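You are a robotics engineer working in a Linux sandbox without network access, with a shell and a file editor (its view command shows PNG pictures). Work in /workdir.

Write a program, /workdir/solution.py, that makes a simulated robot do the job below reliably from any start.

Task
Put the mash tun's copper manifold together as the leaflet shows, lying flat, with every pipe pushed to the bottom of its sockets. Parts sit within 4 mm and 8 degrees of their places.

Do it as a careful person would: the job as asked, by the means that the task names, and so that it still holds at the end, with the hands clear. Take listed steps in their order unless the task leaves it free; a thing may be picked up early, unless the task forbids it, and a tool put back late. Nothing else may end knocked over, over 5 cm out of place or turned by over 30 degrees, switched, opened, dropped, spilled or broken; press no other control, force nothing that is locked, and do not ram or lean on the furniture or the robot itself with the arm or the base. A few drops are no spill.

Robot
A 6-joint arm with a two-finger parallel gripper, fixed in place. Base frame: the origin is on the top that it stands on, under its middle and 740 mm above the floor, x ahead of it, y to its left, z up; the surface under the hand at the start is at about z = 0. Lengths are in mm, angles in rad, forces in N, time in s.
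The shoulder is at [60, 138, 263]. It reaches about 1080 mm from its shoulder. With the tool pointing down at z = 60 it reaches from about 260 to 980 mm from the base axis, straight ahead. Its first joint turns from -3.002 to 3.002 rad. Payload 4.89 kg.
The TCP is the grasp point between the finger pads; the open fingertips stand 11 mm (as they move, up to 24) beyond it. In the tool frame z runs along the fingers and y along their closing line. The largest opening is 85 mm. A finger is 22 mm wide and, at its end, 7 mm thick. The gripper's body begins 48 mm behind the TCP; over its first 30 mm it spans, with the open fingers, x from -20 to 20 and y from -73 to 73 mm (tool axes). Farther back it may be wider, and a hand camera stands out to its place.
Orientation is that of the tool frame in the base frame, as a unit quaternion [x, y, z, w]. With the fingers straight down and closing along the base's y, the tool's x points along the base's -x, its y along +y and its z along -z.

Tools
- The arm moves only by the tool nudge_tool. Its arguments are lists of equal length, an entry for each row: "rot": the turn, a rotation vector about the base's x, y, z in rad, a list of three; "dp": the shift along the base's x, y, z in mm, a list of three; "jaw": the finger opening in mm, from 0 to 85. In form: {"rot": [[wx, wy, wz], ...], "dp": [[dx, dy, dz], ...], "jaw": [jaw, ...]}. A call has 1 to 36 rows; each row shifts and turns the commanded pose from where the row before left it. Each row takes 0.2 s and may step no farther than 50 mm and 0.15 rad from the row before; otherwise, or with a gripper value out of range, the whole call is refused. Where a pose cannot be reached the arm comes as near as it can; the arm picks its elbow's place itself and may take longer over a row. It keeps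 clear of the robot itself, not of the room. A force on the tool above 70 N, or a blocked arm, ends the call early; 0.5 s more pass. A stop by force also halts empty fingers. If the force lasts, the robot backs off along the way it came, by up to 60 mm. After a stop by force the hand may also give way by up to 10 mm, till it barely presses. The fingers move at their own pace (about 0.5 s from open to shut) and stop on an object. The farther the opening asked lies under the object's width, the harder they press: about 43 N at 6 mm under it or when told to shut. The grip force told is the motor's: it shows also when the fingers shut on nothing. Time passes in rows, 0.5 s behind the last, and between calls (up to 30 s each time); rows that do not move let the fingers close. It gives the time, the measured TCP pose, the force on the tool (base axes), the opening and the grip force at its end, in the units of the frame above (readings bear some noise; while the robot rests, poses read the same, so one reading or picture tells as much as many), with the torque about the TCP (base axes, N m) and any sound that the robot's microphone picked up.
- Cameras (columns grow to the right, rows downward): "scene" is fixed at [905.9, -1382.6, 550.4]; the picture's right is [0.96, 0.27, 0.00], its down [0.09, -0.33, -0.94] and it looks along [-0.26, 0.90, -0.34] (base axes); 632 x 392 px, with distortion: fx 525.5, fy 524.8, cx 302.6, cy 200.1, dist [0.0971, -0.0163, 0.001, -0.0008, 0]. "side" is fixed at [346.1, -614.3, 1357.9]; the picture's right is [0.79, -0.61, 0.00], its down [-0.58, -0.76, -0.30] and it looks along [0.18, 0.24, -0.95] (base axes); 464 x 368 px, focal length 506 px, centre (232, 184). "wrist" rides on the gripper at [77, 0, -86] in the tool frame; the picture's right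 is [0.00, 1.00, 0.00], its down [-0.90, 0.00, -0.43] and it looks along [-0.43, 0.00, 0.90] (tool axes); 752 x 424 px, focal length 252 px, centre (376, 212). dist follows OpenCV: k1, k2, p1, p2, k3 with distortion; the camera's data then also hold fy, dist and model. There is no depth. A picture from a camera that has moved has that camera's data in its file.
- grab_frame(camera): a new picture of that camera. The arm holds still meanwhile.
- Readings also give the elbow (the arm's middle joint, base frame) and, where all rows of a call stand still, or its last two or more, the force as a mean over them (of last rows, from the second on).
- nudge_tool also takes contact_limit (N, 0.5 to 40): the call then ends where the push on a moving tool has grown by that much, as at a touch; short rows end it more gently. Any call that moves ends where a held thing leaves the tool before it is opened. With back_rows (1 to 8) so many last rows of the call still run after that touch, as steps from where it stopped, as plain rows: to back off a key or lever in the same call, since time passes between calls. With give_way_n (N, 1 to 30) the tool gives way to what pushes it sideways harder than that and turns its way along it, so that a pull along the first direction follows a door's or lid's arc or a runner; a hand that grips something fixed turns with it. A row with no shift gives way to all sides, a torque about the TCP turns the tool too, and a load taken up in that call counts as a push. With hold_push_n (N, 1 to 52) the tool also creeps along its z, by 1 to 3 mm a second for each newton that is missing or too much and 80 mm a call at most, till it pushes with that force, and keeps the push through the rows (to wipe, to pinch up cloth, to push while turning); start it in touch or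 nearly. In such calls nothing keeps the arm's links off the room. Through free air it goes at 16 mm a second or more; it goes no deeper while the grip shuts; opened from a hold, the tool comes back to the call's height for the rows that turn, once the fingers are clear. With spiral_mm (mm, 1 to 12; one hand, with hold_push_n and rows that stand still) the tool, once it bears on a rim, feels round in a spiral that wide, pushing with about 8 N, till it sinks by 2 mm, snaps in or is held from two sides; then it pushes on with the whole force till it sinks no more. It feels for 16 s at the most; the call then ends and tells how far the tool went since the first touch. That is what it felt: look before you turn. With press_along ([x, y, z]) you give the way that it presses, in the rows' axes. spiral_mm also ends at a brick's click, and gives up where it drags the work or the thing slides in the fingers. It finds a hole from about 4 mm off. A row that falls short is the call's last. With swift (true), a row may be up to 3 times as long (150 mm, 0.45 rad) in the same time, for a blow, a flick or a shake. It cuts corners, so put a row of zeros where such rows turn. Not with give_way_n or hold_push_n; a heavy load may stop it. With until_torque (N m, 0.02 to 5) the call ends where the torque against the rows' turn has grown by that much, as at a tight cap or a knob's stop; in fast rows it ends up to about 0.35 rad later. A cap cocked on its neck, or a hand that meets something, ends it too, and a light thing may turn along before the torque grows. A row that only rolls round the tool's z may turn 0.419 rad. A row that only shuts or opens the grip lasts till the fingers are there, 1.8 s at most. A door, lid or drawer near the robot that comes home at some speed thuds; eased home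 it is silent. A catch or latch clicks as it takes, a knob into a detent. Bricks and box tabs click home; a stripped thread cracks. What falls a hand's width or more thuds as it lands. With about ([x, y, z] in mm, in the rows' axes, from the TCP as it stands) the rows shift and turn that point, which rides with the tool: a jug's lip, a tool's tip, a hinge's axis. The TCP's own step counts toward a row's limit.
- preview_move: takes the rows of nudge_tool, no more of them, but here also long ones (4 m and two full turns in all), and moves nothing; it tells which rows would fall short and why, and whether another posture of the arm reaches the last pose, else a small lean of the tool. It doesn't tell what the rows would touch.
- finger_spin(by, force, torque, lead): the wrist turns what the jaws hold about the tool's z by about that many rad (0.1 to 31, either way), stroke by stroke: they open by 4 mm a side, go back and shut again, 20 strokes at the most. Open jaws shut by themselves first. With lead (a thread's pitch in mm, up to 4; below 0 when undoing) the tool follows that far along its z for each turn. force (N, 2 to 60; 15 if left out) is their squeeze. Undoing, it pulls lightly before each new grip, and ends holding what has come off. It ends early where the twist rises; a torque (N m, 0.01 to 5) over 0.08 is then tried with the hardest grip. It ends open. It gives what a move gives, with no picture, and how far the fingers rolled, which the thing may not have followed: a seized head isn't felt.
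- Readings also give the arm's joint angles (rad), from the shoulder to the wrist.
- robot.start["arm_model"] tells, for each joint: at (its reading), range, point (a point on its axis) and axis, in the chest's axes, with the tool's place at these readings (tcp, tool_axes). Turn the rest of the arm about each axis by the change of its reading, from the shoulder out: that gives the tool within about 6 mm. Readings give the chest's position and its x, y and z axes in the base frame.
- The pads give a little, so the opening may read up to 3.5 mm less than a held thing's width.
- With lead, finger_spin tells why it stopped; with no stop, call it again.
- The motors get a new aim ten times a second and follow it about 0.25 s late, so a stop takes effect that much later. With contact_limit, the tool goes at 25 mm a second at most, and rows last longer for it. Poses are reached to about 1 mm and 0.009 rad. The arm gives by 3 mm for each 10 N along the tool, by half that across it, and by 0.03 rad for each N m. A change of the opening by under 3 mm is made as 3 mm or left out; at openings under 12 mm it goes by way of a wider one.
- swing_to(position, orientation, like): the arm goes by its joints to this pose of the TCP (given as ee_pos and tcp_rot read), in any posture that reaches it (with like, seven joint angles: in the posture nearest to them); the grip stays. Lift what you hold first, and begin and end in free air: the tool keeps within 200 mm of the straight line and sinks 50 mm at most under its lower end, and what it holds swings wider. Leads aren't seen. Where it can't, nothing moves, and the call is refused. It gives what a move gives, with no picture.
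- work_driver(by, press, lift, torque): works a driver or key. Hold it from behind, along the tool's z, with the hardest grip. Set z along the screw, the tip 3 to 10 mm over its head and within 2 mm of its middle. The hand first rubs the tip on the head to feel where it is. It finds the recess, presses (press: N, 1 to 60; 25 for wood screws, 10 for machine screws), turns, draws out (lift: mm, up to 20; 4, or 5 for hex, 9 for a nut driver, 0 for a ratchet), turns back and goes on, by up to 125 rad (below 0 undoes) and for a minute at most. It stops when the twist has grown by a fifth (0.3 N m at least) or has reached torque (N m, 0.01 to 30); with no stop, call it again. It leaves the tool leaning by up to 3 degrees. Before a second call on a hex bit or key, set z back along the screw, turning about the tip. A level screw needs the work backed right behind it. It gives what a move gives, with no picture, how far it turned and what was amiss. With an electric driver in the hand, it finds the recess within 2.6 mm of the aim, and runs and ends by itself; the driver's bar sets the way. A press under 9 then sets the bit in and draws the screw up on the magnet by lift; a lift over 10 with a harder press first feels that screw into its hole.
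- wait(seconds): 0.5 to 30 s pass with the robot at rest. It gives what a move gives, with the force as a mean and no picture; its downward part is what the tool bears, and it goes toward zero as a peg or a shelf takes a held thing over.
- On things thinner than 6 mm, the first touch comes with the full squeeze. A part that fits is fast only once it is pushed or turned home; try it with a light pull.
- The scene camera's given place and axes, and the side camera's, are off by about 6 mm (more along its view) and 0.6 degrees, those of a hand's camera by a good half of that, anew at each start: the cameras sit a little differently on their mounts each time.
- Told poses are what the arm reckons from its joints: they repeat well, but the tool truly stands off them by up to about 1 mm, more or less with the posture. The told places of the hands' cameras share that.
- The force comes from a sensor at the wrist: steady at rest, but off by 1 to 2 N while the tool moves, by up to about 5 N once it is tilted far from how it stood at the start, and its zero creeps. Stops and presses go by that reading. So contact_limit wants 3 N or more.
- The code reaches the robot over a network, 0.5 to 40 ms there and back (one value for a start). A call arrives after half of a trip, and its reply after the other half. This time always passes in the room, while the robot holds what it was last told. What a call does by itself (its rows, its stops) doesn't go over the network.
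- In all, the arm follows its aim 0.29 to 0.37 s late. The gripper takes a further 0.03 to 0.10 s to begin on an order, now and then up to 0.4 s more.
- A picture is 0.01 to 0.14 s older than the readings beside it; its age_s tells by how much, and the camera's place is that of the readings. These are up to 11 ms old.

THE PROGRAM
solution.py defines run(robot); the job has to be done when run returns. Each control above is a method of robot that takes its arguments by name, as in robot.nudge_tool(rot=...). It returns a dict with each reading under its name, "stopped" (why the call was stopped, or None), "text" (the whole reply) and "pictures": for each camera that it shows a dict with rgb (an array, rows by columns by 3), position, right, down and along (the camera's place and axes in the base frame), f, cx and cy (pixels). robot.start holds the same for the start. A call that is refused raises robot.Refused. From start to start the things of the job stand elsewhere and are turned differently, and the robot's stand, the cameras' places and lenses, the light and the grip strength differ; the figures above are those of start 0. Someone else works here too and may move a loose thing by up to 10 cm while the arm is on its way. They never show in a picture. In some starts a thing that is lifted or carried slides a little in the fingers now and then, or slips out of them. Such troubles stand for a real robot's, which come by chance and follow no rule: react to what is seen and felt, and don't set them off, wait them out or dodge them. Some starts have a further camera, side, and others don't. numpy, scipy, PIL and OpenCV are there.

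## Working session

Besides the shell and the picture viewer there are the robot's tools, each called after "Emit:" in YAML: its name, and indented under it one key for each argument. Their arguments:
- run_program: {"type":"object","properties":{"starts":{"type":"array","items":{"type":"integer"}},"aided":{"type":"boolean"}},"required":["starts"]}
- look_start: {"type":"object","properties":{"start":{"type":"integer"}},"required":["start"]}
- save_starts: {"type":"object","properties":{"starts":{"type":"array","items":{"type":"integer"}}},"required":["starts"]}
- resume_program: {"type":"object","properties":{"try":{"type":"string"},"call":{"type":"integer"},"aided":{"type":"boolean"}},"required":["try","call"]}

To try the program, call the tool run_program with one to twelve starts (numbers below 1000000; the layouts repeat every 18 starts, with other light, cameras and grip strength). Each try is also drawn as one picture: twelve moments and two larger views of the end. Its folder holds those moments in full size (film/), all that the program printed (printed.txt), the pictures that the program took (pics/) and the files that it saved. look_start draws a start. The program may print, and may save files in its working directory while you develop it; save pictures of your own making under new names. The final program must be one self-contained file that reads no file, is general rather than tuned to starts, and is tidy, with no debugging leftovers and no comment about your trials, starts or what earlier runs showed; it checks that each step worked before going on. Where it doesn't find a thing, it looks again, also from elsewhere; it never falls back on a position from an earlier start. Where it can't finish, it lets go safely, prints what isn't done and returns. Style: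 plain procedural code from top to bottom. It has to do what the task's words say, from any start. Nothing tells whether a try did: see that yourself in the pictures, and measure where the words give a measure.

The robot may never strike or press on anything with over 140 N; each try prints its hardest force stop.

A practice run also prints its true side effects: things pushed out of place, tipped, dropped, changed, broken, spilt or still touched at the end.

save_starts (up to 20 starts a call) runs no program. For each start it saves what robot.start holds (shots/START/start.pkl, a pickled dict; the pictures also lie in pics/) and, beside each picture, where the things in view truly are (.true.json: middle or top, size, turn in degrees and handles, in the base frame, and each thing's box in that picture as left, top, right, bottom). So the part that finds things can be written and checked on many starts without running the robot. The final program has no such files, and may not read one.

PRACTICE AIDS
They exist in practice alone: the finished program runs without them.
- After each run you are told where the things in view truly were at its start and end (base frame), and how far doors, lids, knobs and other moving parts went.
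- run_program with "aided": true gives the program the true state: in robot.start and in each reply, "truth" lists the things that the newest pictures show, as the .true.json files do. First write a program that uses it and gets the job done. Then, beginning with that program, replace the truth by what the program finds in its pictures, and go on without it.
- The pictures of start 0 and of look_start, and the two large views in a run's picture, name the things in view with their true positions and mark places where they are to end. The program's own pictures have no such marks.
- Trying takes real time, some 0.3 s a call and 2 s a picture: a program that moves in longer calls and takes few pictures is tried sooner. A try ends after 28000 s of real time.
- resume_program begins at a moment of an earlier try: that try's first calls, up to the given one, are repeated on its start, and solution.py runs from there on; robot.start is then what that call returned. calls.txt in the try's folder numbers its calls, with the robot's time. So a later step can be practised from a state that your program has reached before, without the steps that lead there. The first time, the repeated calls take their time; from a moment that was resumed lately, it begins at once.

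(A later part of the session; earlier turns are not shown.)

```bash
cd /workdir && ls && wc -l src/*.py && cat src/00_head.py src/10_arm.py src/20_shapes.py
```

```text
__pycache__
dev
pics
runs
shots
solution.py
src
start0
tmp
   67 src/00_head.py
  108 src/10_arm.py
   90 src/20_shapes.py
  184 src/30_vision.py
   94 src/35_search.py
   89 src/38_routes.py
  121 src/40_room.py
  220 src/50_grasp.py
  140 src/60_join.py
   57 src/70_job.py
 1170 total
"""Put the mash tun's copper manifold together, in the order of its leaflet.

The joints are loose slip fits, so the manifold is built where it is to stay: flat on the
bench, with its back along the edge of the screwed-down pipe board, which takes the pushes.
Every part is found, and every joint is checked, by fitting its outline in the wrist camera.
Lengths are in mm and angles in rad, in the robot's base frame.
"""
from functools import lru_cache
from itertools import islice
from types import SimpleNamespace

import cv2
import numpy as np
from scipy import ndimage
from scipy.spatial.transform import Rotation

X, Y, Z = np.eye(3)
st = SimpleNamespace()


class Trouble(Exception):
    """A step did not work."""


# ---------------------------------------------------------------- geometry

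def unit(v):
    return v / np.linalg.norm(v, axis=-1, keepdims=True)


def wrap(angle):
    return (angle + np.pi) % (2 * np.pi) - np.pi


def level(angle):
    """The level unit vector with this bearing."""
    return np.array([np.cos(angle), np.sin(angle), 0.0])


def bearing(v):
    return np.arctan2(v[1], v[0])


def flat(v):
    return v * np.array([1.0, 1.0, 0.0])


def turn(rotvec):
    return Rotation.from_rotvec(rotvec).as_matrix()


def rotvec(R):
    return Rotation.from_matrix(R).as_rotvec()


def hand(heading, lean=(0.0, 0.0, 0.0)):
    """The tool pointing down with its camera looking along `heading`, then leant."""
    x = -level(heading)
    return turn(lean) @ np.column_stack([x, np.cross(-Z, x), -Z])


def heading_and_lean(R):
    axis = np.cross(-Z, R[:, 2])
    lean = axis / np.sinc(np.arccos(np.clip(-R[2, 2], -1, 1)) / np.pi)
    return bearing(-(turn(-lean) @ R)[:, 0]), lean


# ---------------------------------------------------------------- the arm

def read_arm(model):
    """Link lengths and joint ranges from the robot's description of itself."""
    point = np.array(model["point"]) + st.reply["chest position"]
    tcp = np.array(model["tcp"]) + st.reply["chest position"]
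    side, tool_z = np.array(model["axis"][1]), np.array(model["tool_axes"][2])

    def span(a, b):
        return np.linalg.norm(np.cross(point[b] - point[a], side))

    tool = (tcp - point[5]) @ tool_z
    st.arm = SimpleNamespace(
        shoulder=point[0], upper=span(1, 3), fore=span(3, 4), tool=tool,
        aside=(point[5] - point[0]) @ side, wrist_side=(point[5] - point[4]) @ side,
        wrist=np.linalg.norm(tcp - tool * tool_z - point[5]),
        bend=model["range"][3], roll=model["range"][6][1])


def posture(p, R):
    """Where the arm's wrist is for a tool pose, and how much reach and roll are left."""
    a = st.arm
    hub = p - a.tool * R[:, 2]
    out = flat(hub - a.shoulder)
    base = bearing(out) - np.arcsin(min(1.0, a.aside / np.linalg.norm(out)))
    side = level(base + np.pi / 2)
    back = unit(np.cross(side, R[:, 2]))
    wrist = hub + a.wrist * back
    stretch = np.linalg.norm(np.cross(wrist - a.shoulder, side))
    longest, shortest = np.sqrt(a.upper ** 2 + a.fore ** 2 + 2 * a.upper * a.fore * np.cos(a.bend))
    roll = np.arctan2(np.cross(back, R[:, 0]) @ R[:, 2], back @ R[:, 0])
    spare = min(longest - stretch, stretch - shortest, np.hypot(p[0], p[1]) - 300.0)
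    return SimpleNamespace(base=base, roll=roll, spare=spare,
                           joints=np.array([hub, wrist, wrist - a.wrist_side * side]))


def reachable(p, R, spare=4.0):
    q = posture(p, R)
    return q.spare > spare and abs(q.roll) < st.arm.roll - 0.08


def tool_pose():
    """The measured pose of the tool."""
    return np.array(st.reply["ee_pos"], float), Rotation.from_quat(st.reply["tcp_rot"]).as_matrix()


def path(p0, R0, p1, R1, step, swing=0.14):
    """Poses along a straight way, with the wrist rolled the way round that its joint allows."""
    ends = []
    for p, R in ((p0, R0), (p1, R1)):
        q = posture(p, R)
        heading, lean = heading_and_lean(R)
        ends.append((q.base - q.roll + wrap(heading - q.base + q.roll), lean))
    (h0, l0), (h1, l1) = ends
    angle = abs(h1 - h0) + np.linalg.norm(l1 - l0)
    n = int(np.ceil(max(np.linalg.norm(p1 - p0) / step, angle / swing, 1e-6)))
    return [(p0 + (p1 - p0) * t, hand(h0 + (h1 - h0) * t, l0 + (l1 - l0) * t))
            for t in np.arange(1, n + 1) / n]


def move(*legs, jaw=None, step=45.0, rest=0, **limits):
    """Go through poses (p, R) or (p, R, step); True if nothing stopped the arm."""
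    if jaw is not None:
        st.jaw = float(np.clip(jaw, 0.0, 85.0))
    poses = [tool_pose()]
    for leg in legs:
        if len(poses) > 1:
            poses.append(poses[-1])
        poses += path(*poses[-1], leg[0], leg[1], leg[2] if len(leg) > 2 else step)
    poses += [poses[-1]] * max(rest, 2 - len(poses))
    for k in range(0, len(poses) - 1, 36):
        pairs = list(zip(poses[k:k + 36], poses[k + 1:k + 37]))
        st.reply = st.robot.nudge_tool(
            rot=[rotvec(b[1] @ a[1].T).tolist() for a, b in pairs],
            dp=[(b[0] - a[0]).tolist() for a, b in pairs], jaw=[st.jaw] * len(pairs), **limits)
        follow_load()
        if st.reply["stopped"] or "out of reach" in st.reply["text"]:
            log("STOP", st.reply["stopped"], "reach" * ("out of reach" in st.reply["text"]))  #D
            return False
    return True


def shift(offset, **options):
    p, R = tool_pose()
    return move((p + offset, R), **options)


def settle(p, R, within=0.25):
    """Come to a pose more closely than one move does."""
    for _ in range(5):
        now = tool_pose()
        if np.linalg.norm(p - now[0]) < within and np.linalg.norm(rotvec(R @ now[1].T)) < 0.005:
            return
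        move((p, R), step=15.0)


def follow_load():
    """Keep track of what the hand holds, and notice when it is gone."""
    t = st.held
    if t is None:
        return
    p, R = tool_pose()
    t.p, t.R = p + R @ t.hold[0], R @ t.hold[1]
    if st.reply["grip_width"] < t.width - 5.0:
        st.held, t.lost = None, True
        raise Trouble(f"the {t.kind} slipped out of the fingers")


# ---------------------------------------------------------------- shapes

ARM, SOCKET, PITCH = 30.0, 17.0, 86.0      # a fitting's arm, a socket's depth, prong to prong
PIPE_R, FITTING_R, BOARD = 11.0, 13.0, 6.0
LENGTH = {"short pipe": 60.0, "drilled pipe": 160.0, "riser": 105.0, "stop end": 20.0, "hose tail": 52.0}
FACETS = unit(np.array([d for d in np.ndindex(5, 5, 5) if np.gcd.reduce(np.array(d) - 2) == 1]) - 2.0)


def solid(points):
    """A convex solid: its points, and how far it reaches along each of FACETS."""
    points = np.reshape(points, (-1, 3)).astype(float)
    return SimpleNamespace(points=points, low=points.min(0), high=points.max(0), reach=(points @ FACETS.T).max(0))


def rod(a, b, radius, sides=48):
    axis = unit(b - a)
    across = unit(np.cross(axis, [1.0, 2.0, 3.0]))
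    ring = turn(np.outer(np.arange(sides) * 2 * np.pi / sides, axis)) @ (radius * across)
    return np.array([a + ring, b + ring])


def ball(radius):
    return np.array([rod(np.zeros(3), Z, radius * np.cos(a))[0] + Z * radius * np.sin(a)
                     for a in np.linspace(-1.5, 1.5, 23)])


def loft(low, high, grid=(2, 2, 2)):
    """Points filling the space between two level rectangles (x0, x1, y0, y1, z)."""
    points = []
    for x0, x1, y0, y1, z in np.linspace(low, high, grid[2]):
        points += [(x, y, z) for x in np.linspace(x0, x1, grid[0]) for y in np.linspace(y0, y1, grid[1])]
    return np.array(points)


def box(x0, x1, y0, y1, z0, z1, grid=(2, 2, 2)):
    return loft((x0, x1, y0, y1, z0), (x0, x1, y0, y1, z1), grid)


# Pipes, stop ends and the hose tail lie along their own x, which points out of the socket.
# The tee's run is along its x and the elbow has an arm there; both have another along -y.
SHAPES = {kind: [solid(points) for points in solids] for kind, solids in {
    "tee": [rod(-ARM * X, ARM * X, FITTING_R), rod(0 * X, -ARM * Y, FITTING_R), rod(0 * X, ARM * Z, FITTING_R)],
    "elbow": [rod(0 * X, ARM * X, FITTING_R), rod(0 * X, -ARM * Y, FITTING_R), ball(FITTING_R)],
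    "short pipe": [rod(-30 * X, 30 * X, PIPE_R)],
    "drilled pipe": [rod(-80 * X, 80 * X, PIPE_R)],
    "riser": [rod(-52.5 * X, 52.5 * X, PIPE_R)],
    "stop end": [rod(-10 * X, 10 * X, FITTING_R)],
    "hose tail": [rod(0 * X, 26 * X, FITTING_R), rod(-26 * X, 0 * X, 6.3)],
    "long board": [box(-75, 75, -146.5, 83.5, 0, BOARD)],
    "small board": [box(-85, 85, -50, 50, 0, BOARD)],
    "block": [box(-22, 22, -22, 22, 0, 22)],
    "leaflet": [loft((-210, 210, 0, 200, 0), (-210, 210, 133, 136, 266), (9, 2, 9))],
}.items()}
UPRIGHT = turn(np.pi / 2 * Y)              # x points down


def thing(kind, p, R=np.eye(3)):
    return SimpleNamespace(kind=kind, p=np.array(p, float), R=np.array(R, float), lost=False, fitted=False)


def seat(t, way):
    """The pipe's end or the socket's bottom that faces most nearly along `way`: its place and its axis."""
    depth = {"tee": ARM - SOCKET, "elbow": ARM - SOCKET, "stop end": 10 - SOCKET, "hose tail": 26 - SOCKET}
    axes = {"tee": [X, -X, -Y, Z], "elbow": [X, -Y], "stop end": [X], "hose tail": [X]}.get(t.kind, [X, -X])
    axis = max((t.R @ a for a in axes), key=lambda a: a @ way)
    return t.p + axis * (depth[t.kind] if t.kind in depth else LENGTH[t.kind] / 2), axis


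def radius(kind):
    return PIPE_R if kind in ("short pipe", "drilled pipe", "riser") else FITTING_R


def fingertip(opening):
    """How far the fingertips stand beyond the TCP."""
    return np.interp(opening, [22, 26, 43, 60, 85], [24.0, 23.8, 22.2, 18.9, 11.0])


@lru_cache(maxsize=None)
def hand_pieces(opening):
    """The hand as convex clouds of points, in the tool's frame."""
    y, tip = opening / 2, fingertip(opening)
    finger = [loft((-11, 11, y, y + 7, tip), (-11, 11, y, y + 14, tip - 10), (4, 2, 3)),
              loft((-11, 11, y, y + 14, tip - 15), (-11, 11, y, y + 15, tip - 38), (4, 2, 4)),
              loft((-14, 14, y + 1, y + 25, tip - 39), (-19, 19, 5, 72, -75), (3, 4, 5))]
    body = [box(-20, 20, -40, 40, -50, -75, (3, 6, 2)), box(-20, 20, -72, 72, -75, -100, (3, 9, 2)),
            box(38, 100, -15, 15, -125, -76, (5, 3, 4)), box(-56, -32, -17, 17, -120, -80, (2, 3, 3))]
    column = np.vstack([rod(-z * Z, -(z + 17) * Z, 41.0, 16) for z in range(100, 300, 34)]).reshape(-1, 3)
    return finger + [piece * [1, -1, 1] for piece in finger] + body + [column]
```

```bash
cd /workdir && cat src/30_vision.py src/35_search.py
```

```text
# ---------------------------------------------------------------- pictures

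def develop(picture):
    """A wrist picture with its colours split into what tells copper, brass, wood and paper."""
    rgb = picture["rgb"].astype(np.float32)
    if picture.get("dist") is not None:
        f, fy = picture["f"], picture.get("fy", picture["f"])
        lens = np.array([[f, 0, picture["cx"]], [0, fy, picture["cy"]], [0, 0, 1]], float)
        plain = np.array([[f, 0, picture["cx"]], [0, f, picture["cy"]], [0, 0, 1]], float)
        rgb = cv2.undistort(rgb, lens, np.array(picture["dist"], float), None, plain)
    sample = rgb[::4, ::4].reshape(-1, 3)
    grey = sample[(np.ptp(sample, axis=1) < 0.3 * sample.max(1)) & (sample.max(1) > 45)]
    bench = np.median(grey / grey.mean(1, keepdims=True), axis=0) * np.median(grey.mean(1))
    r, g, b = cv2.split(cv2.GaussianBlur(rgb * (100 / bench).astype(np.float32), (0, 0), 0.6))
    light = (r + g + b) / 3
    warm, red = r - b, r - 1.45 * g + 0.45 * b
    coloured = warm > 0.25 * light + 5
    copper = coloured & (red > 0.31 * warm)
    glare = (rgb.max(2) > 240) & ~copper
    view = SimpleNamespace(
        p=np.array(picture["position"], float), f=picture["f"],
        R=np.column_stack([picture["right"], picture["down"], picture["along"]]),
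        centre=np.array([picture["cx"], picture["cy"]]) - 0.5, shape=light.shape, white=np.minimum(r, b),
        edges={"copper": 120 * red / (light + 15), "brass": 70 * warm / (light + 15), "wood": 0.5 * warm},
        stuff={"copper": np.where(glare, 0, 2.0 * copper - 1),
               "wood": np.where(copper | glare, 0, 2.0 * coloured - 1),
               "brass": np.where(coloured & ~copper, 1.0 * (warm > 0.58 * light), np.where(glare, 0, -1))},
        tool=tool_pose(), opening=st.reply["grip_width"])
    mask_hand(view)
    return view


def mask_hand(view):
    view.hand = np.zeros(view.shape, np.uint8)
    for piece in hand_pieces(round(view.opening))[:8]:
        paint(view.hand, project(view, view.tool[0] + piece @ view.tool[1].T))
    view.hand = grow(view.hand, 3 if st.mount.any() else 12)


def look():
    return develop(st.robot.grab_frame(camera="wrist")["pictures"]["wrist"])


def camera(view, mount=None):
    """The camera's place and axes, set right by what is known of its mount."""
    mount = st.mount if mount is None else mount
    return view.p + view.R @ mount[:3], view.R @ turn(mount[3:])


def project(view, points, mount=None):
    p, R = camera(view, mount)
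    seen = (points - p) @ R
    return view.f * seen[..., :2] / np.maximum(seen[..., 2:], 4.0) + view.centre


def on_level(view, pixel, z):
    """The point at height z that a pixel shows."""
    p, R = camera(view)
    ray = R @ np.append((pixel - view.centre) / view.f, 1.0)
    return p + ray * (z - p[2]) / min(ray[2], -1e-3)


def sample(image, pixels, outside=0.0, smooth=False):
    grid = pixels.reshape(-1, 2)[:, ::-1].T
    return ndimage.map_coordinates(image, grid, order=int(smooth), cval=outside).reshape(pixels.shape[:-1])


def paint(mask, pixels):
    corners = np.round(cv2.convexHull(np.clip(pixels, -2e4, 2e4).astype(np.float32)) * 16).astype(np.int32)
    cv2.fillConvexPoly(mask, corners, 1, shift=4)


def grow(mask, pixels):
    return cv2.dilate(mask, cv2.getStructuringElement(cv2.MORPH_ELLIPSE, (2 * pixels + 1,) * 2))


def silhouette(view, things, shape=None, corner=(0, 0)):
    mask = np.zeros(shape or view.shape, np.uint8)
    for t in things:
        for s in SHAPES[t.kind]:
            paint(mask, project(view, t.p + s.points @ t.R.T) - corner)
    return mask


def material(kind):
    return {"hose tail": "brass", "leaflet": "paper", "long board": "wood", "small board": "wood",
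            "block": "wood"}.get(kind, "copper")


def hidden(view, kind, ignore=None):
    """Where the hand or a known thing would be mistaken for a thing of this kind, or hide it."""
    others = [t for t in st.things if t is not ignore and not t.lost
              and not (material(kind) == "copper" and t.kind.endswith("board"))]
    return view.hand | silhouette(view, others)


def outline(view, t, covered):
    """The free stretches of a thing's outline: points in its frame, pixels and outward normals."""
    points, normals = [], []
    for s in SHAPES[t.kind]:
        pixels = project(view, t.p + s.points @ t.R.T)
        ring = cv2.convexHull(pixels.astype(np.float32), returnPoints=False)[:, 0]
        ring = np.append(ring, ring[0])
        sides = np.diff(pixels[ring], axis=0)
        way = np.append(0.0, np.cumsum(np.linalg.norm(sides, axis=1)))
        at = np.arange(0.1, way[-1], max(1.5, way[-1] / 500))
        k = np.searchsorted(way, at) - 1
        share = ((at - way[k]) / (way[k + 1] - way[k]))[:, None]
        points.append(s.points[ring[k]] * (1 - share) + s.points[ring[k + 1]] * share)
        normals.append(unit(sides[k])[:, ::-1] * [1, -1])
    points, normals = np.vstack(points), np.vstack(normals)
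    pixels = project(view, t.p + points @ t.R.T)
    free = sample(silhouette(view, [t]), pixels + 2.2 * normals) == 0
    for offset in (-3.0, 0.0, 3.0):
        free &= sample(covered, pixels + offset * normals, outside=1) == 0
    return points[free], pixels[free], normals[free]


def edge_offsets(image, pixels, normals, reach):
    """How far along each normal the picture's edge lies; nan where there is none."""
    steps = np.arange(-reach - 1.0, reach + 1.01, 0.5)
    profile = sample(image, pixels[:, None] + steps[:, None] * normals[:, None], np.nan, smooth=True)
    drop = np.nan_to_num(profile[:, :-2] - profile[:, 2:])
    before, peak, after = drop[:, :-2], drop[:, 1:-1], drop[:, 2:]
    liking = np.exp(-0.5 * (steps[2:-2] / reach) ** 2) * (peak >= np.maximum(before, after))
    k = np.arange(len(drop)), np.argmax(peak * liking, axis=1)
    fine = 0.25 * (after - before)[k] / np.maximum((2 * peak - before - after)[k], 1e-3)
    return np.where((peak * liking)[k] > 4.0, steps[k[1] + 2] + fine, np.nan)


def freedoms(shifts=(), turns=()):
    """The ways in which a fit may move a thing, each as long as is likely."""
    return np.array([np.append(v, np.zeros(3)) for v in shifts] + [np.append(np.zeros(3), v) for v in turns]).T


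def upright(t):
    return t.kind in LENGTH and abs(t.R[2, 0]) > 0.7


def fit(views, t, free=None, reaches=(5, 4, 3, 2, 2), mount=False):
    """Move a thing, and the camera's mount if asked, until its outline lies on the pictures' edges.

    Returns the share of the outline that the pictures bear out.
    """
    if free is None:
        free = freedoms([10 * X, 10 * Y], [] if upright(t) else [0.3 * Z])
    n = free.shape[1]
    p0, R0, mount0 = t.p, t.R, st.mount
    x = np.zeros(n + 1 + 6 * mount)

    def unpack(x):
        twist = free @ x[:n]
        change = x[n + 1:] * np.repeat([4.0, 0.007], 3) if mount else 0.0
        return p0 + twist[:3], turn(twist[3:]) @ R0, mount0 + change

    def misses(x, matches):
        p, R, m = unpack(x)
        return np.concatenate([((project(view, p + points @ R.T, m) - edge) * normals).sum(1) + 0.3 * x[n]
                               for view, points, edge, normals in matches])

    covers = [hidden(view, t.kind, t) for view in views]
    for reach in reaches:
        matches, total = [], 0
        for view, covered in zip(views, covers):
            points, pixels, normals = outline(view, t, covered)
            offsets = edge_offsets(view.edges[material(t.kind)], pixels, normals, reach)
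            ok = np.isfinite(offsets)
            matches.append((view, points[ok], (pixels + offsets[:, None] * normals)[ok], normals[ok]))
            total += len(ok)
        if sum(len(m[1]) for m in matches) < 12:
            return 0.0
        miss = misses(x, matches)
        slope = np.column_stack([(misses(x + d, matches) - miss) / 1e-3 for d in 1e-3 * np.eye(len(x))])
        change = np.zeros(len(x))
        for _ in range(5):
            weight = 1 / (1 + ((miss + slope @ change) / (0.25 * reach)) ** 2)
            change = -np.linalg.solve(slope.T * weight @ slope + np.eye(len(x)), slope.T * weight @ miss + x)
        x = x + change
        t.p, t.R, st.mount = unpack(x)
    t.miss = misses(x, matches)  #D
    t.bias = 0.3 * x[n]  #D
    return np.count_nonzero(np.abs(misses(x, matches)) < 1.0) / total


def rests(kind):
    """The ways in which a thing can rest on the bench: its turn, its height, the yaws to try."""
    round_trip, half = np.radians(np.arange(0, 360, 10)), np.radians(np.arange(0, 180, 6))
    if kind in ("tee", "elbow"):
        return [(np.eye(3), FITTING_R, round_trip)]
    if kind not in LENGTH:
        return [(np.eye(3), 0.0, half)]
    lying = (np.eye(3), radius(kind), round_trip if kind == "hose tail" else half)
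    return [lying] if kind == "drilled pipe" else [(UPRIGHT, LENGTH[kind] / 2, [0.0]), lying]


def stencil(view, t):
    """+1 on a thing's silhouette and -1 on a band round it, with the pixel of its corner."""
    pixels = project(view, t.p + np.vstack([s.points for s in SHAPES[t.kind]]) @ t.R.T)
    band = int(np.clip(0.12 * np.ptp(pixels, axis=0).min(), 2, 8))
    corner = np.floor(pixels.min(0)).astype(int) - band - 1
    size = np.minimum(np.ceil(pixels.max(0)).astype(int) + band + 2 - corner, 900)
    inside = silhouette(view, [t], tuple(size[::-1]), corner)
    return 2.0 * inside.astype(np.float32) - grow(inside, band), corner


def cutout(image, corner, shape):
    shift = np.array([[1, 0, -corner[0]], [0, 1, -corner[1]]], np.float32)
    return cv2.warpAffine(image, shift, (int(shape[1]), int(shape[0])), flags=cv2.INTER_NEAREST)


def evidence(view, kind, ignore=None):
    """+1 where a picture shows a kind's material, -1 where it does not, 0 where it cannot tell."""
    return (view.stuff[material(kind)] * (hidden(view, kind, ignore) == 0)).astype(np.float32)


def agreement(views, t):
    """How well the pictures that show a thing's place agree with its being there, from -1 to 1."""
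    marks = []
    for view in views:
        pattern, corner = stencil(view, t)
        seen = pattern * cutout(evidence(view, t.kind, t), corner, pattern.shape)
        marks.append(np.array([seen.sum(), np.abs(seen).sum()]) / max(np.count_nonzero(pattern), 1))
    good, shown = np.sum(marks, axis=0)
    return good / max(shown, 0.6)


def search(view, kind, near=None, within=150.0):
    """Things of a kind that a picture may show on the bench, the likeliest first."""
    marks = evidence(view, kind)
    blobs = marks > 0 if material(kind) != "wood" else (view.stuff["wood"] >= 0) & (view.hand == 0)
    blobs = cv2.morphologyEx(blobs.astype(np.uint8), cv2.MORPH_CLOSE, np.ones((3, 3)))
    _, _, boxes, centres = cv2.connectedComponentsWithStats(blobs)
    found = []
    for (left, top, width, height, area), centre in zip(boxes[1:], centres[1:]):
        for R, z, yaws in rests(kind) if area > 25 else []:
            p = on_level(view, centre, z)
            if np.linalg.norm(p) > 1190 or (near is not None and np.linalg.norm(flat(p - near)) > within):
                continue
            if not 0.3 < area / np.count_nonzero(stencil(view, thing(kind, p, R))[0] > 0) < 4:
                continue
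            best = (0.35, None)
            for yaw in yaws:
                t = thing(kind, p, turn(yaw * Z) @ R)
                pattern, corner = stencil(view, t)
                slack = np.array([width, height]) // 2 + 2
                window = cutout(marks, corner - slack, pattern.shape + 2 * slack[::-1])
                _, score, _, at = cv2.minMaxLoc(cv2.matchTemplate(window, pattern, cv2.TM_CCORR))
                if score / np.count_nonzero(pattern) > best[0]:
                    t.p = on_level(view, centre + at - slack, z)
                    best = (score / np.count_nonzero(pattern), t)
            if best[1] is not None:
                found.append(best)
    return [t for _, t in sorted(found, key=lambda pair: -pair[0])]


def best_match(views, kind, near=None, within=150.0, least=0.68):
    """The thing of a kind that all these pictures agree on best, or None."""
    best = (least, None)
    for view in views:
        for t in search(view, kind, near, within)[:3]:
            score = 0.4 * fit([view], t) + 0.6 * min(agreement([view], t), agreement(views, t) + 0.1)
            if score > best[0]:
                best = (score, t)
                t.score = score  #D
    return best[1]


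def track(views, t, free=None, least=0.55):
    """Follow a thing that is about where it was; False, with its place kept, if it is not there."""
    before = t.p, t.R
    support = fit(views, t, free, reaches=(8, 5, 3, 2, 2))
    t.seen = "%.2f/%.2f" % (support, agreement(views, t))  #D
    if support > least and agreement(views, t) > 0.45:
        return True
    t.p, t.R = before
    return False
```

```bash
cd /workdir && cat src/38_routes.py src/40_room.py
```

```text
# ---------------------------------------------------------------- keeping clear

def distance(points, t):
    """About how near a cloud of points comes to a thing; 40 stands for far."""
    local, least = (points - t.p) @ t.R, 40.0
    for s in SHAPES[t.kind]:
        near = local[np.all((local > s.low - least) & (local < s.high + least), axis=1)]
        if len(near):
            least = min(least, (near @ FACETS.T - s.reach).max(1).min())
    return least


def hand_cloud(opening, load=None):
    """Points on the hand, and on a load (kind, place and turn in the tool's frame)."""
    clouds = list(hand_pieces(round(opening)))
    if load is not None:
        kind, p, R = load
        clouds += [p + np.linspace(*np.split(s.points[::6], 2), 9).reshape(-1, 3) @ R.T for s in SHAPES[kind]]
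    return np.vstack(clouds)


def room(p, R, cloud, ignore=None):
    """How near the hand at a pose comes to any known thing, and the height of its lowest point."""
    points, least = p + cloud @ R.T, 30.0
    low, high = points.min(0) - 120, points.max(0) + 120
    for t in st.things:
        if t is ignore or t is st.held or t.lost:
            continue
        if t.kind == "leaflet":
            joints = posture(p, R).joints[:, None] + 55 * FACETS[::4]
            least = min(least, distance(points, t) - 8, distance(joints.reshape(-1, 3), t) - 8)
        elif t is st.board or np.all((t.p > low) & (t.p < high)):
            least = min(least, distance(points, t))
    return least, points[:, 2].min()


def drawn_back(p, R, height):
    """A pose moved back along the fingers until the TCP is at least that high."""
    p = p + R[:, 2] * max(0.0, height - p[2]) / R[2, 2]
    for _ in range(20):
        if posture(p, R).spare < 3:
            p = p - 5 * unit(flat(p))
    return p, R


def route(p, R, opening):
    """The lowest clear way to a pose: up, across, perhaps by way of the open bench, and down."""
    start, goal = tool_pose(), (p, R)
    cloud = hand_cloud(opening, st.held and (st.held.kind, *st.held.hold))
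    floor = 25.0 if st.held or np.linalg.norm(flat(p - start[0])) < 60 else 58.0

    def clear(a, b, need, lowest):
        for pose in path(*a, *b, 12.0, 0.1):
            if not reachable(*pose, spare=0.0):
                return False
            near, low = room(*pose, cloud)
            if near < need or low < lowest:
                return False
        return True

    out, back = min(8.0, room(*start, cloud)[0] - 1), min(8.0, room(*goal, cloud)[0] - 1)
    if min(out, back) > 5 and clear(start, goal, min(out, back), floor):
        return [goal]
    for detour in (False, True):
        for height in (55, 70, 90, 120, 160, 210, 270, 340):
            a, b = drawn_back(*start, height), drawn_back(*goal, height)
            if not (clear(start, a, out, -5) and clear(b, goal, back, -5)):
                continue
            hub = on_board(st.board, 260, -170, height + 20)
            for vias in [[(hub, a[1])], [(hub, b[1])], [(hub, a[1]), (hub, b[1])]] if detour else [[]]:
                stops = [a] + vias + [b]
                if all(clear(*leg, 7.0, floor) for leg in zip(stops, stops[1:])):
                    first = [(*a, 20.0)] if np.linalg.norm(a[0] - start[0]) > 0.5 else []
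                    return first + stops[1:] + ([(*goal, 20.0)] if np.linalg.norm(b[0] - p) > 0.5 else [])
    return None


def travel(p, R, jaw=None):
    """Go to a pose by a clear way; empty fingers close as it begins and open when it ends."""
    narrow = st.jaw if jaw is None else min(jaw, st.jaw)
    legs = route(p, R, st.held.width if st.held else narrow)
    if legs is None:
        raise Trouble("there is no clear way for the hand")
    if not move(*legs, jaw=narrow, rest=1):
        raise Trouble("the arm was stopped on its way")
    if jaw is not None and jaw > narrow + 1:
        move(jaw=jaw)


# ---------------------------------------------------------------- the bench

def on_board(board, u, v, z=0.0):
    return board.p + board.R @ [u, v, z]


def stocked(board):
    """What a board holds, where it has its places for them."""
    along = board.R @ turn(np.pi / 2 * Z)
    if board.kind == "long board":
        return [thing(kind, on_board(board, u, v, BOARD + radius(kind)), along)
                for kind, v in (("drilled pipe", 0), ("stop end", -122)) for u in (50, 0, -50)]
    return [thing("short pipe", on_board(board, -40, v, BOARD + PIPE_R), board.R) for v in (-25, 25)] + [
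        thing("riser", on_board(board, 51, 24, BOARD + 52.5), UPRIGHT)]


def find_board(views, kind):
    """A board is told from other wood, and its ends from each other, by what it holds."""
    best = (0.45, None)
    for view in views:
        for board in search(view, kind)[:4]:
            fit([view], board, reaches=(8, 5, 3, 2))
            middle = SHAPES[kind][0].points.mean(0) * [1, 1, 0]
            for t in (board, thing(kind, board.p + 2 * board.R @ middle, board.R @ turn(np.pi * Z))):
                score = min(agreement([view], t), 0.3 + np.mean([agreement([view], s) for s in stocked(t)]))
                if score > best[0]:
                    best = (score, t)
                    t.score = score  #D
    return best[1]


def find_leaflets(views):
    """The leaflets that stand behind the boards, by the white of their lower edges and corners."""
    rise = unit(np.array([0, 133.0, 266.0]))
    border = [(u * X + 7 * rise, u * X - 7 * Y) for u in np.linspace(-200, 200, 9)]
    border += [(side * 203 * X + up * rise, side * 217 * X + up * rise) for side in (-1, 1) for up in (8, 20, 40, 70)]
    whites = [np.where(view.hand | silhouette(view, st.things), np.nan, np.log(view.white + 10)) for view in views]

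    def scores(places):
        R = st.board.R @ turn(np.outer(places[:, 2], Z))
        points = np.einsum("nij,kmj->nkmi", R, border) + (st.board.p + places[:, :2] @ st.board.R.T[:2])[:, None, None]
        seen = np.array([sample(white, project(view, points), np.nan) for view, white in zip(views, whites)])
        contrast = np.clip((seen[..., 0] - seen[..., 1]) / 0.3, -1, 1)
        return np.nansum(contrast, (0, 2)) / (np.isfinite(contrast).sum((0, 2)) + 6)

    places = np.mgrid[-700:1100:10, 60:240:6, -0.15:0.16:0.03].reshape(3, -1).T
    marks, leaflets = scores(places), []
    while marks.max() > 0.45:
        close = places[np.argmax(marks)] + np.mgrid[-12:13:2, -8:9:2, -0.03:0.031:0.01].reshape(3, -1).T
        fine = scores(close)
        u, v, yaw = close[fine > fine.max() - 0.02].mean(0)
        leaflets.append(thing("leaflet", on_board(st.board, u, v), st.board.R @ turn(yaw * Z)))
        leaflets[-1].score = fine.max()  #D
        marks[np.abs(places[:, 0] - u) < 400] = 0
    return leaflets


def look_from(point, heading, lean=0.0):
    """Take a picture with the camera at a point, or as near to it as the arm reaches."""
    R = hand(heading, lean * level(bearing(point) - np.pi / 2))
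    p = point - R @ st.lens
    for _ in range(40):
        if posture(p, R).spare < 10:
            p = p + 10 * unit(flat(p)) * (1 if np.linalg.norm(flat(p)) < 500 else -1)
    travel(p, R, jaw=85)
    return look()


def overviews():
    """Pictures of the bench from one place after another."""
    wall = bearing(st.board.R[:, 1])
    for u, v, z, heading, lean in ((220, -200, 380, 0, 0), (330, -60, 400, 0, 0), (430, -130, 380, -1.0, 0.2),
                                   (500, -20, 330, -0.4, 0.45), (250, -300, 330, -1.6, 0), (40, -150, 330, 0.5, 0),
                                   (150, -20, 330, -2.6, 0), (560, -120, 300, 0.2, 0.45)):
        try:
            yield look_from(on_board(st.board, u, v, z), wall + heading, lean)
        except Trouble:
            continue


def survey():
    """Find the boards, the leaflets and every part, and learn how the camera sits on the hand."""
    p, R = tool_pose()
    move((flat(p) + max(p[2], 380) * Z, R), jaw=85)
    for azimuth in (0.0, -0.6, 0.6, -1.2, 1.2):
        move((430 * level(azimuth) + 380 * Z, hand(azimuth)), rest=1)
        views = [look()]
        st.board = find_board(views, "long board")
        if st.board is not None:
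            break
    else:
        raise Trouble("the board with the drilled pipes is not to be seen")
    st.things = [st.board] + stocked(st.board)
    wall = bearing(st.board.R[:, 1])
    for u, v, z, heading in ((0, 0, 300, np.pi), (-70, -35, 200, -np.pi / 2), (0, -110, 200, 0)):
        views.append(look_from(on_board(st.board, u, v, z), wall + heading))
    more = overviews()
    views += islice(more, 3)
    if fit(views, st.board, reaches=(14, 10, 6, 4, 3, 2, 2), mount=True) < 0.4:
        raise Trouble("the pictures of the pipe board do not agree")
    for view in views:
        mask_hand(view)
    st.things = [st.board] + stocked(st.board)
    st.things += find_leaflets(views)
    wanted = ["small board", "tee", "elbow", "elbow", "hose tail"]
    while True:
        for kind in list(wanted):
            t = find_board(views, kind) if kind == "small board" else best_match(views[4:], kind)
            if t is not None:
                wanted.remove(kind)
                st.things.append(t)
                if kind == "small board":
                    st.things += stocked(t) + [thing("block", on_board(t, 51, 24), t.R)]
        if not wanted:
            log("survey", st.mount[:3], np.degrees(st.mount[3:]), *[tell(t) for t in st.things if t.kind in ("leaflet", "tee", "elbow", "hose tail")])  #D
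            return
        views.append(next(more, None))
        if views[-1] is None:
            raise Trouble("not to be seen: " + ", ".join(wanted))
```

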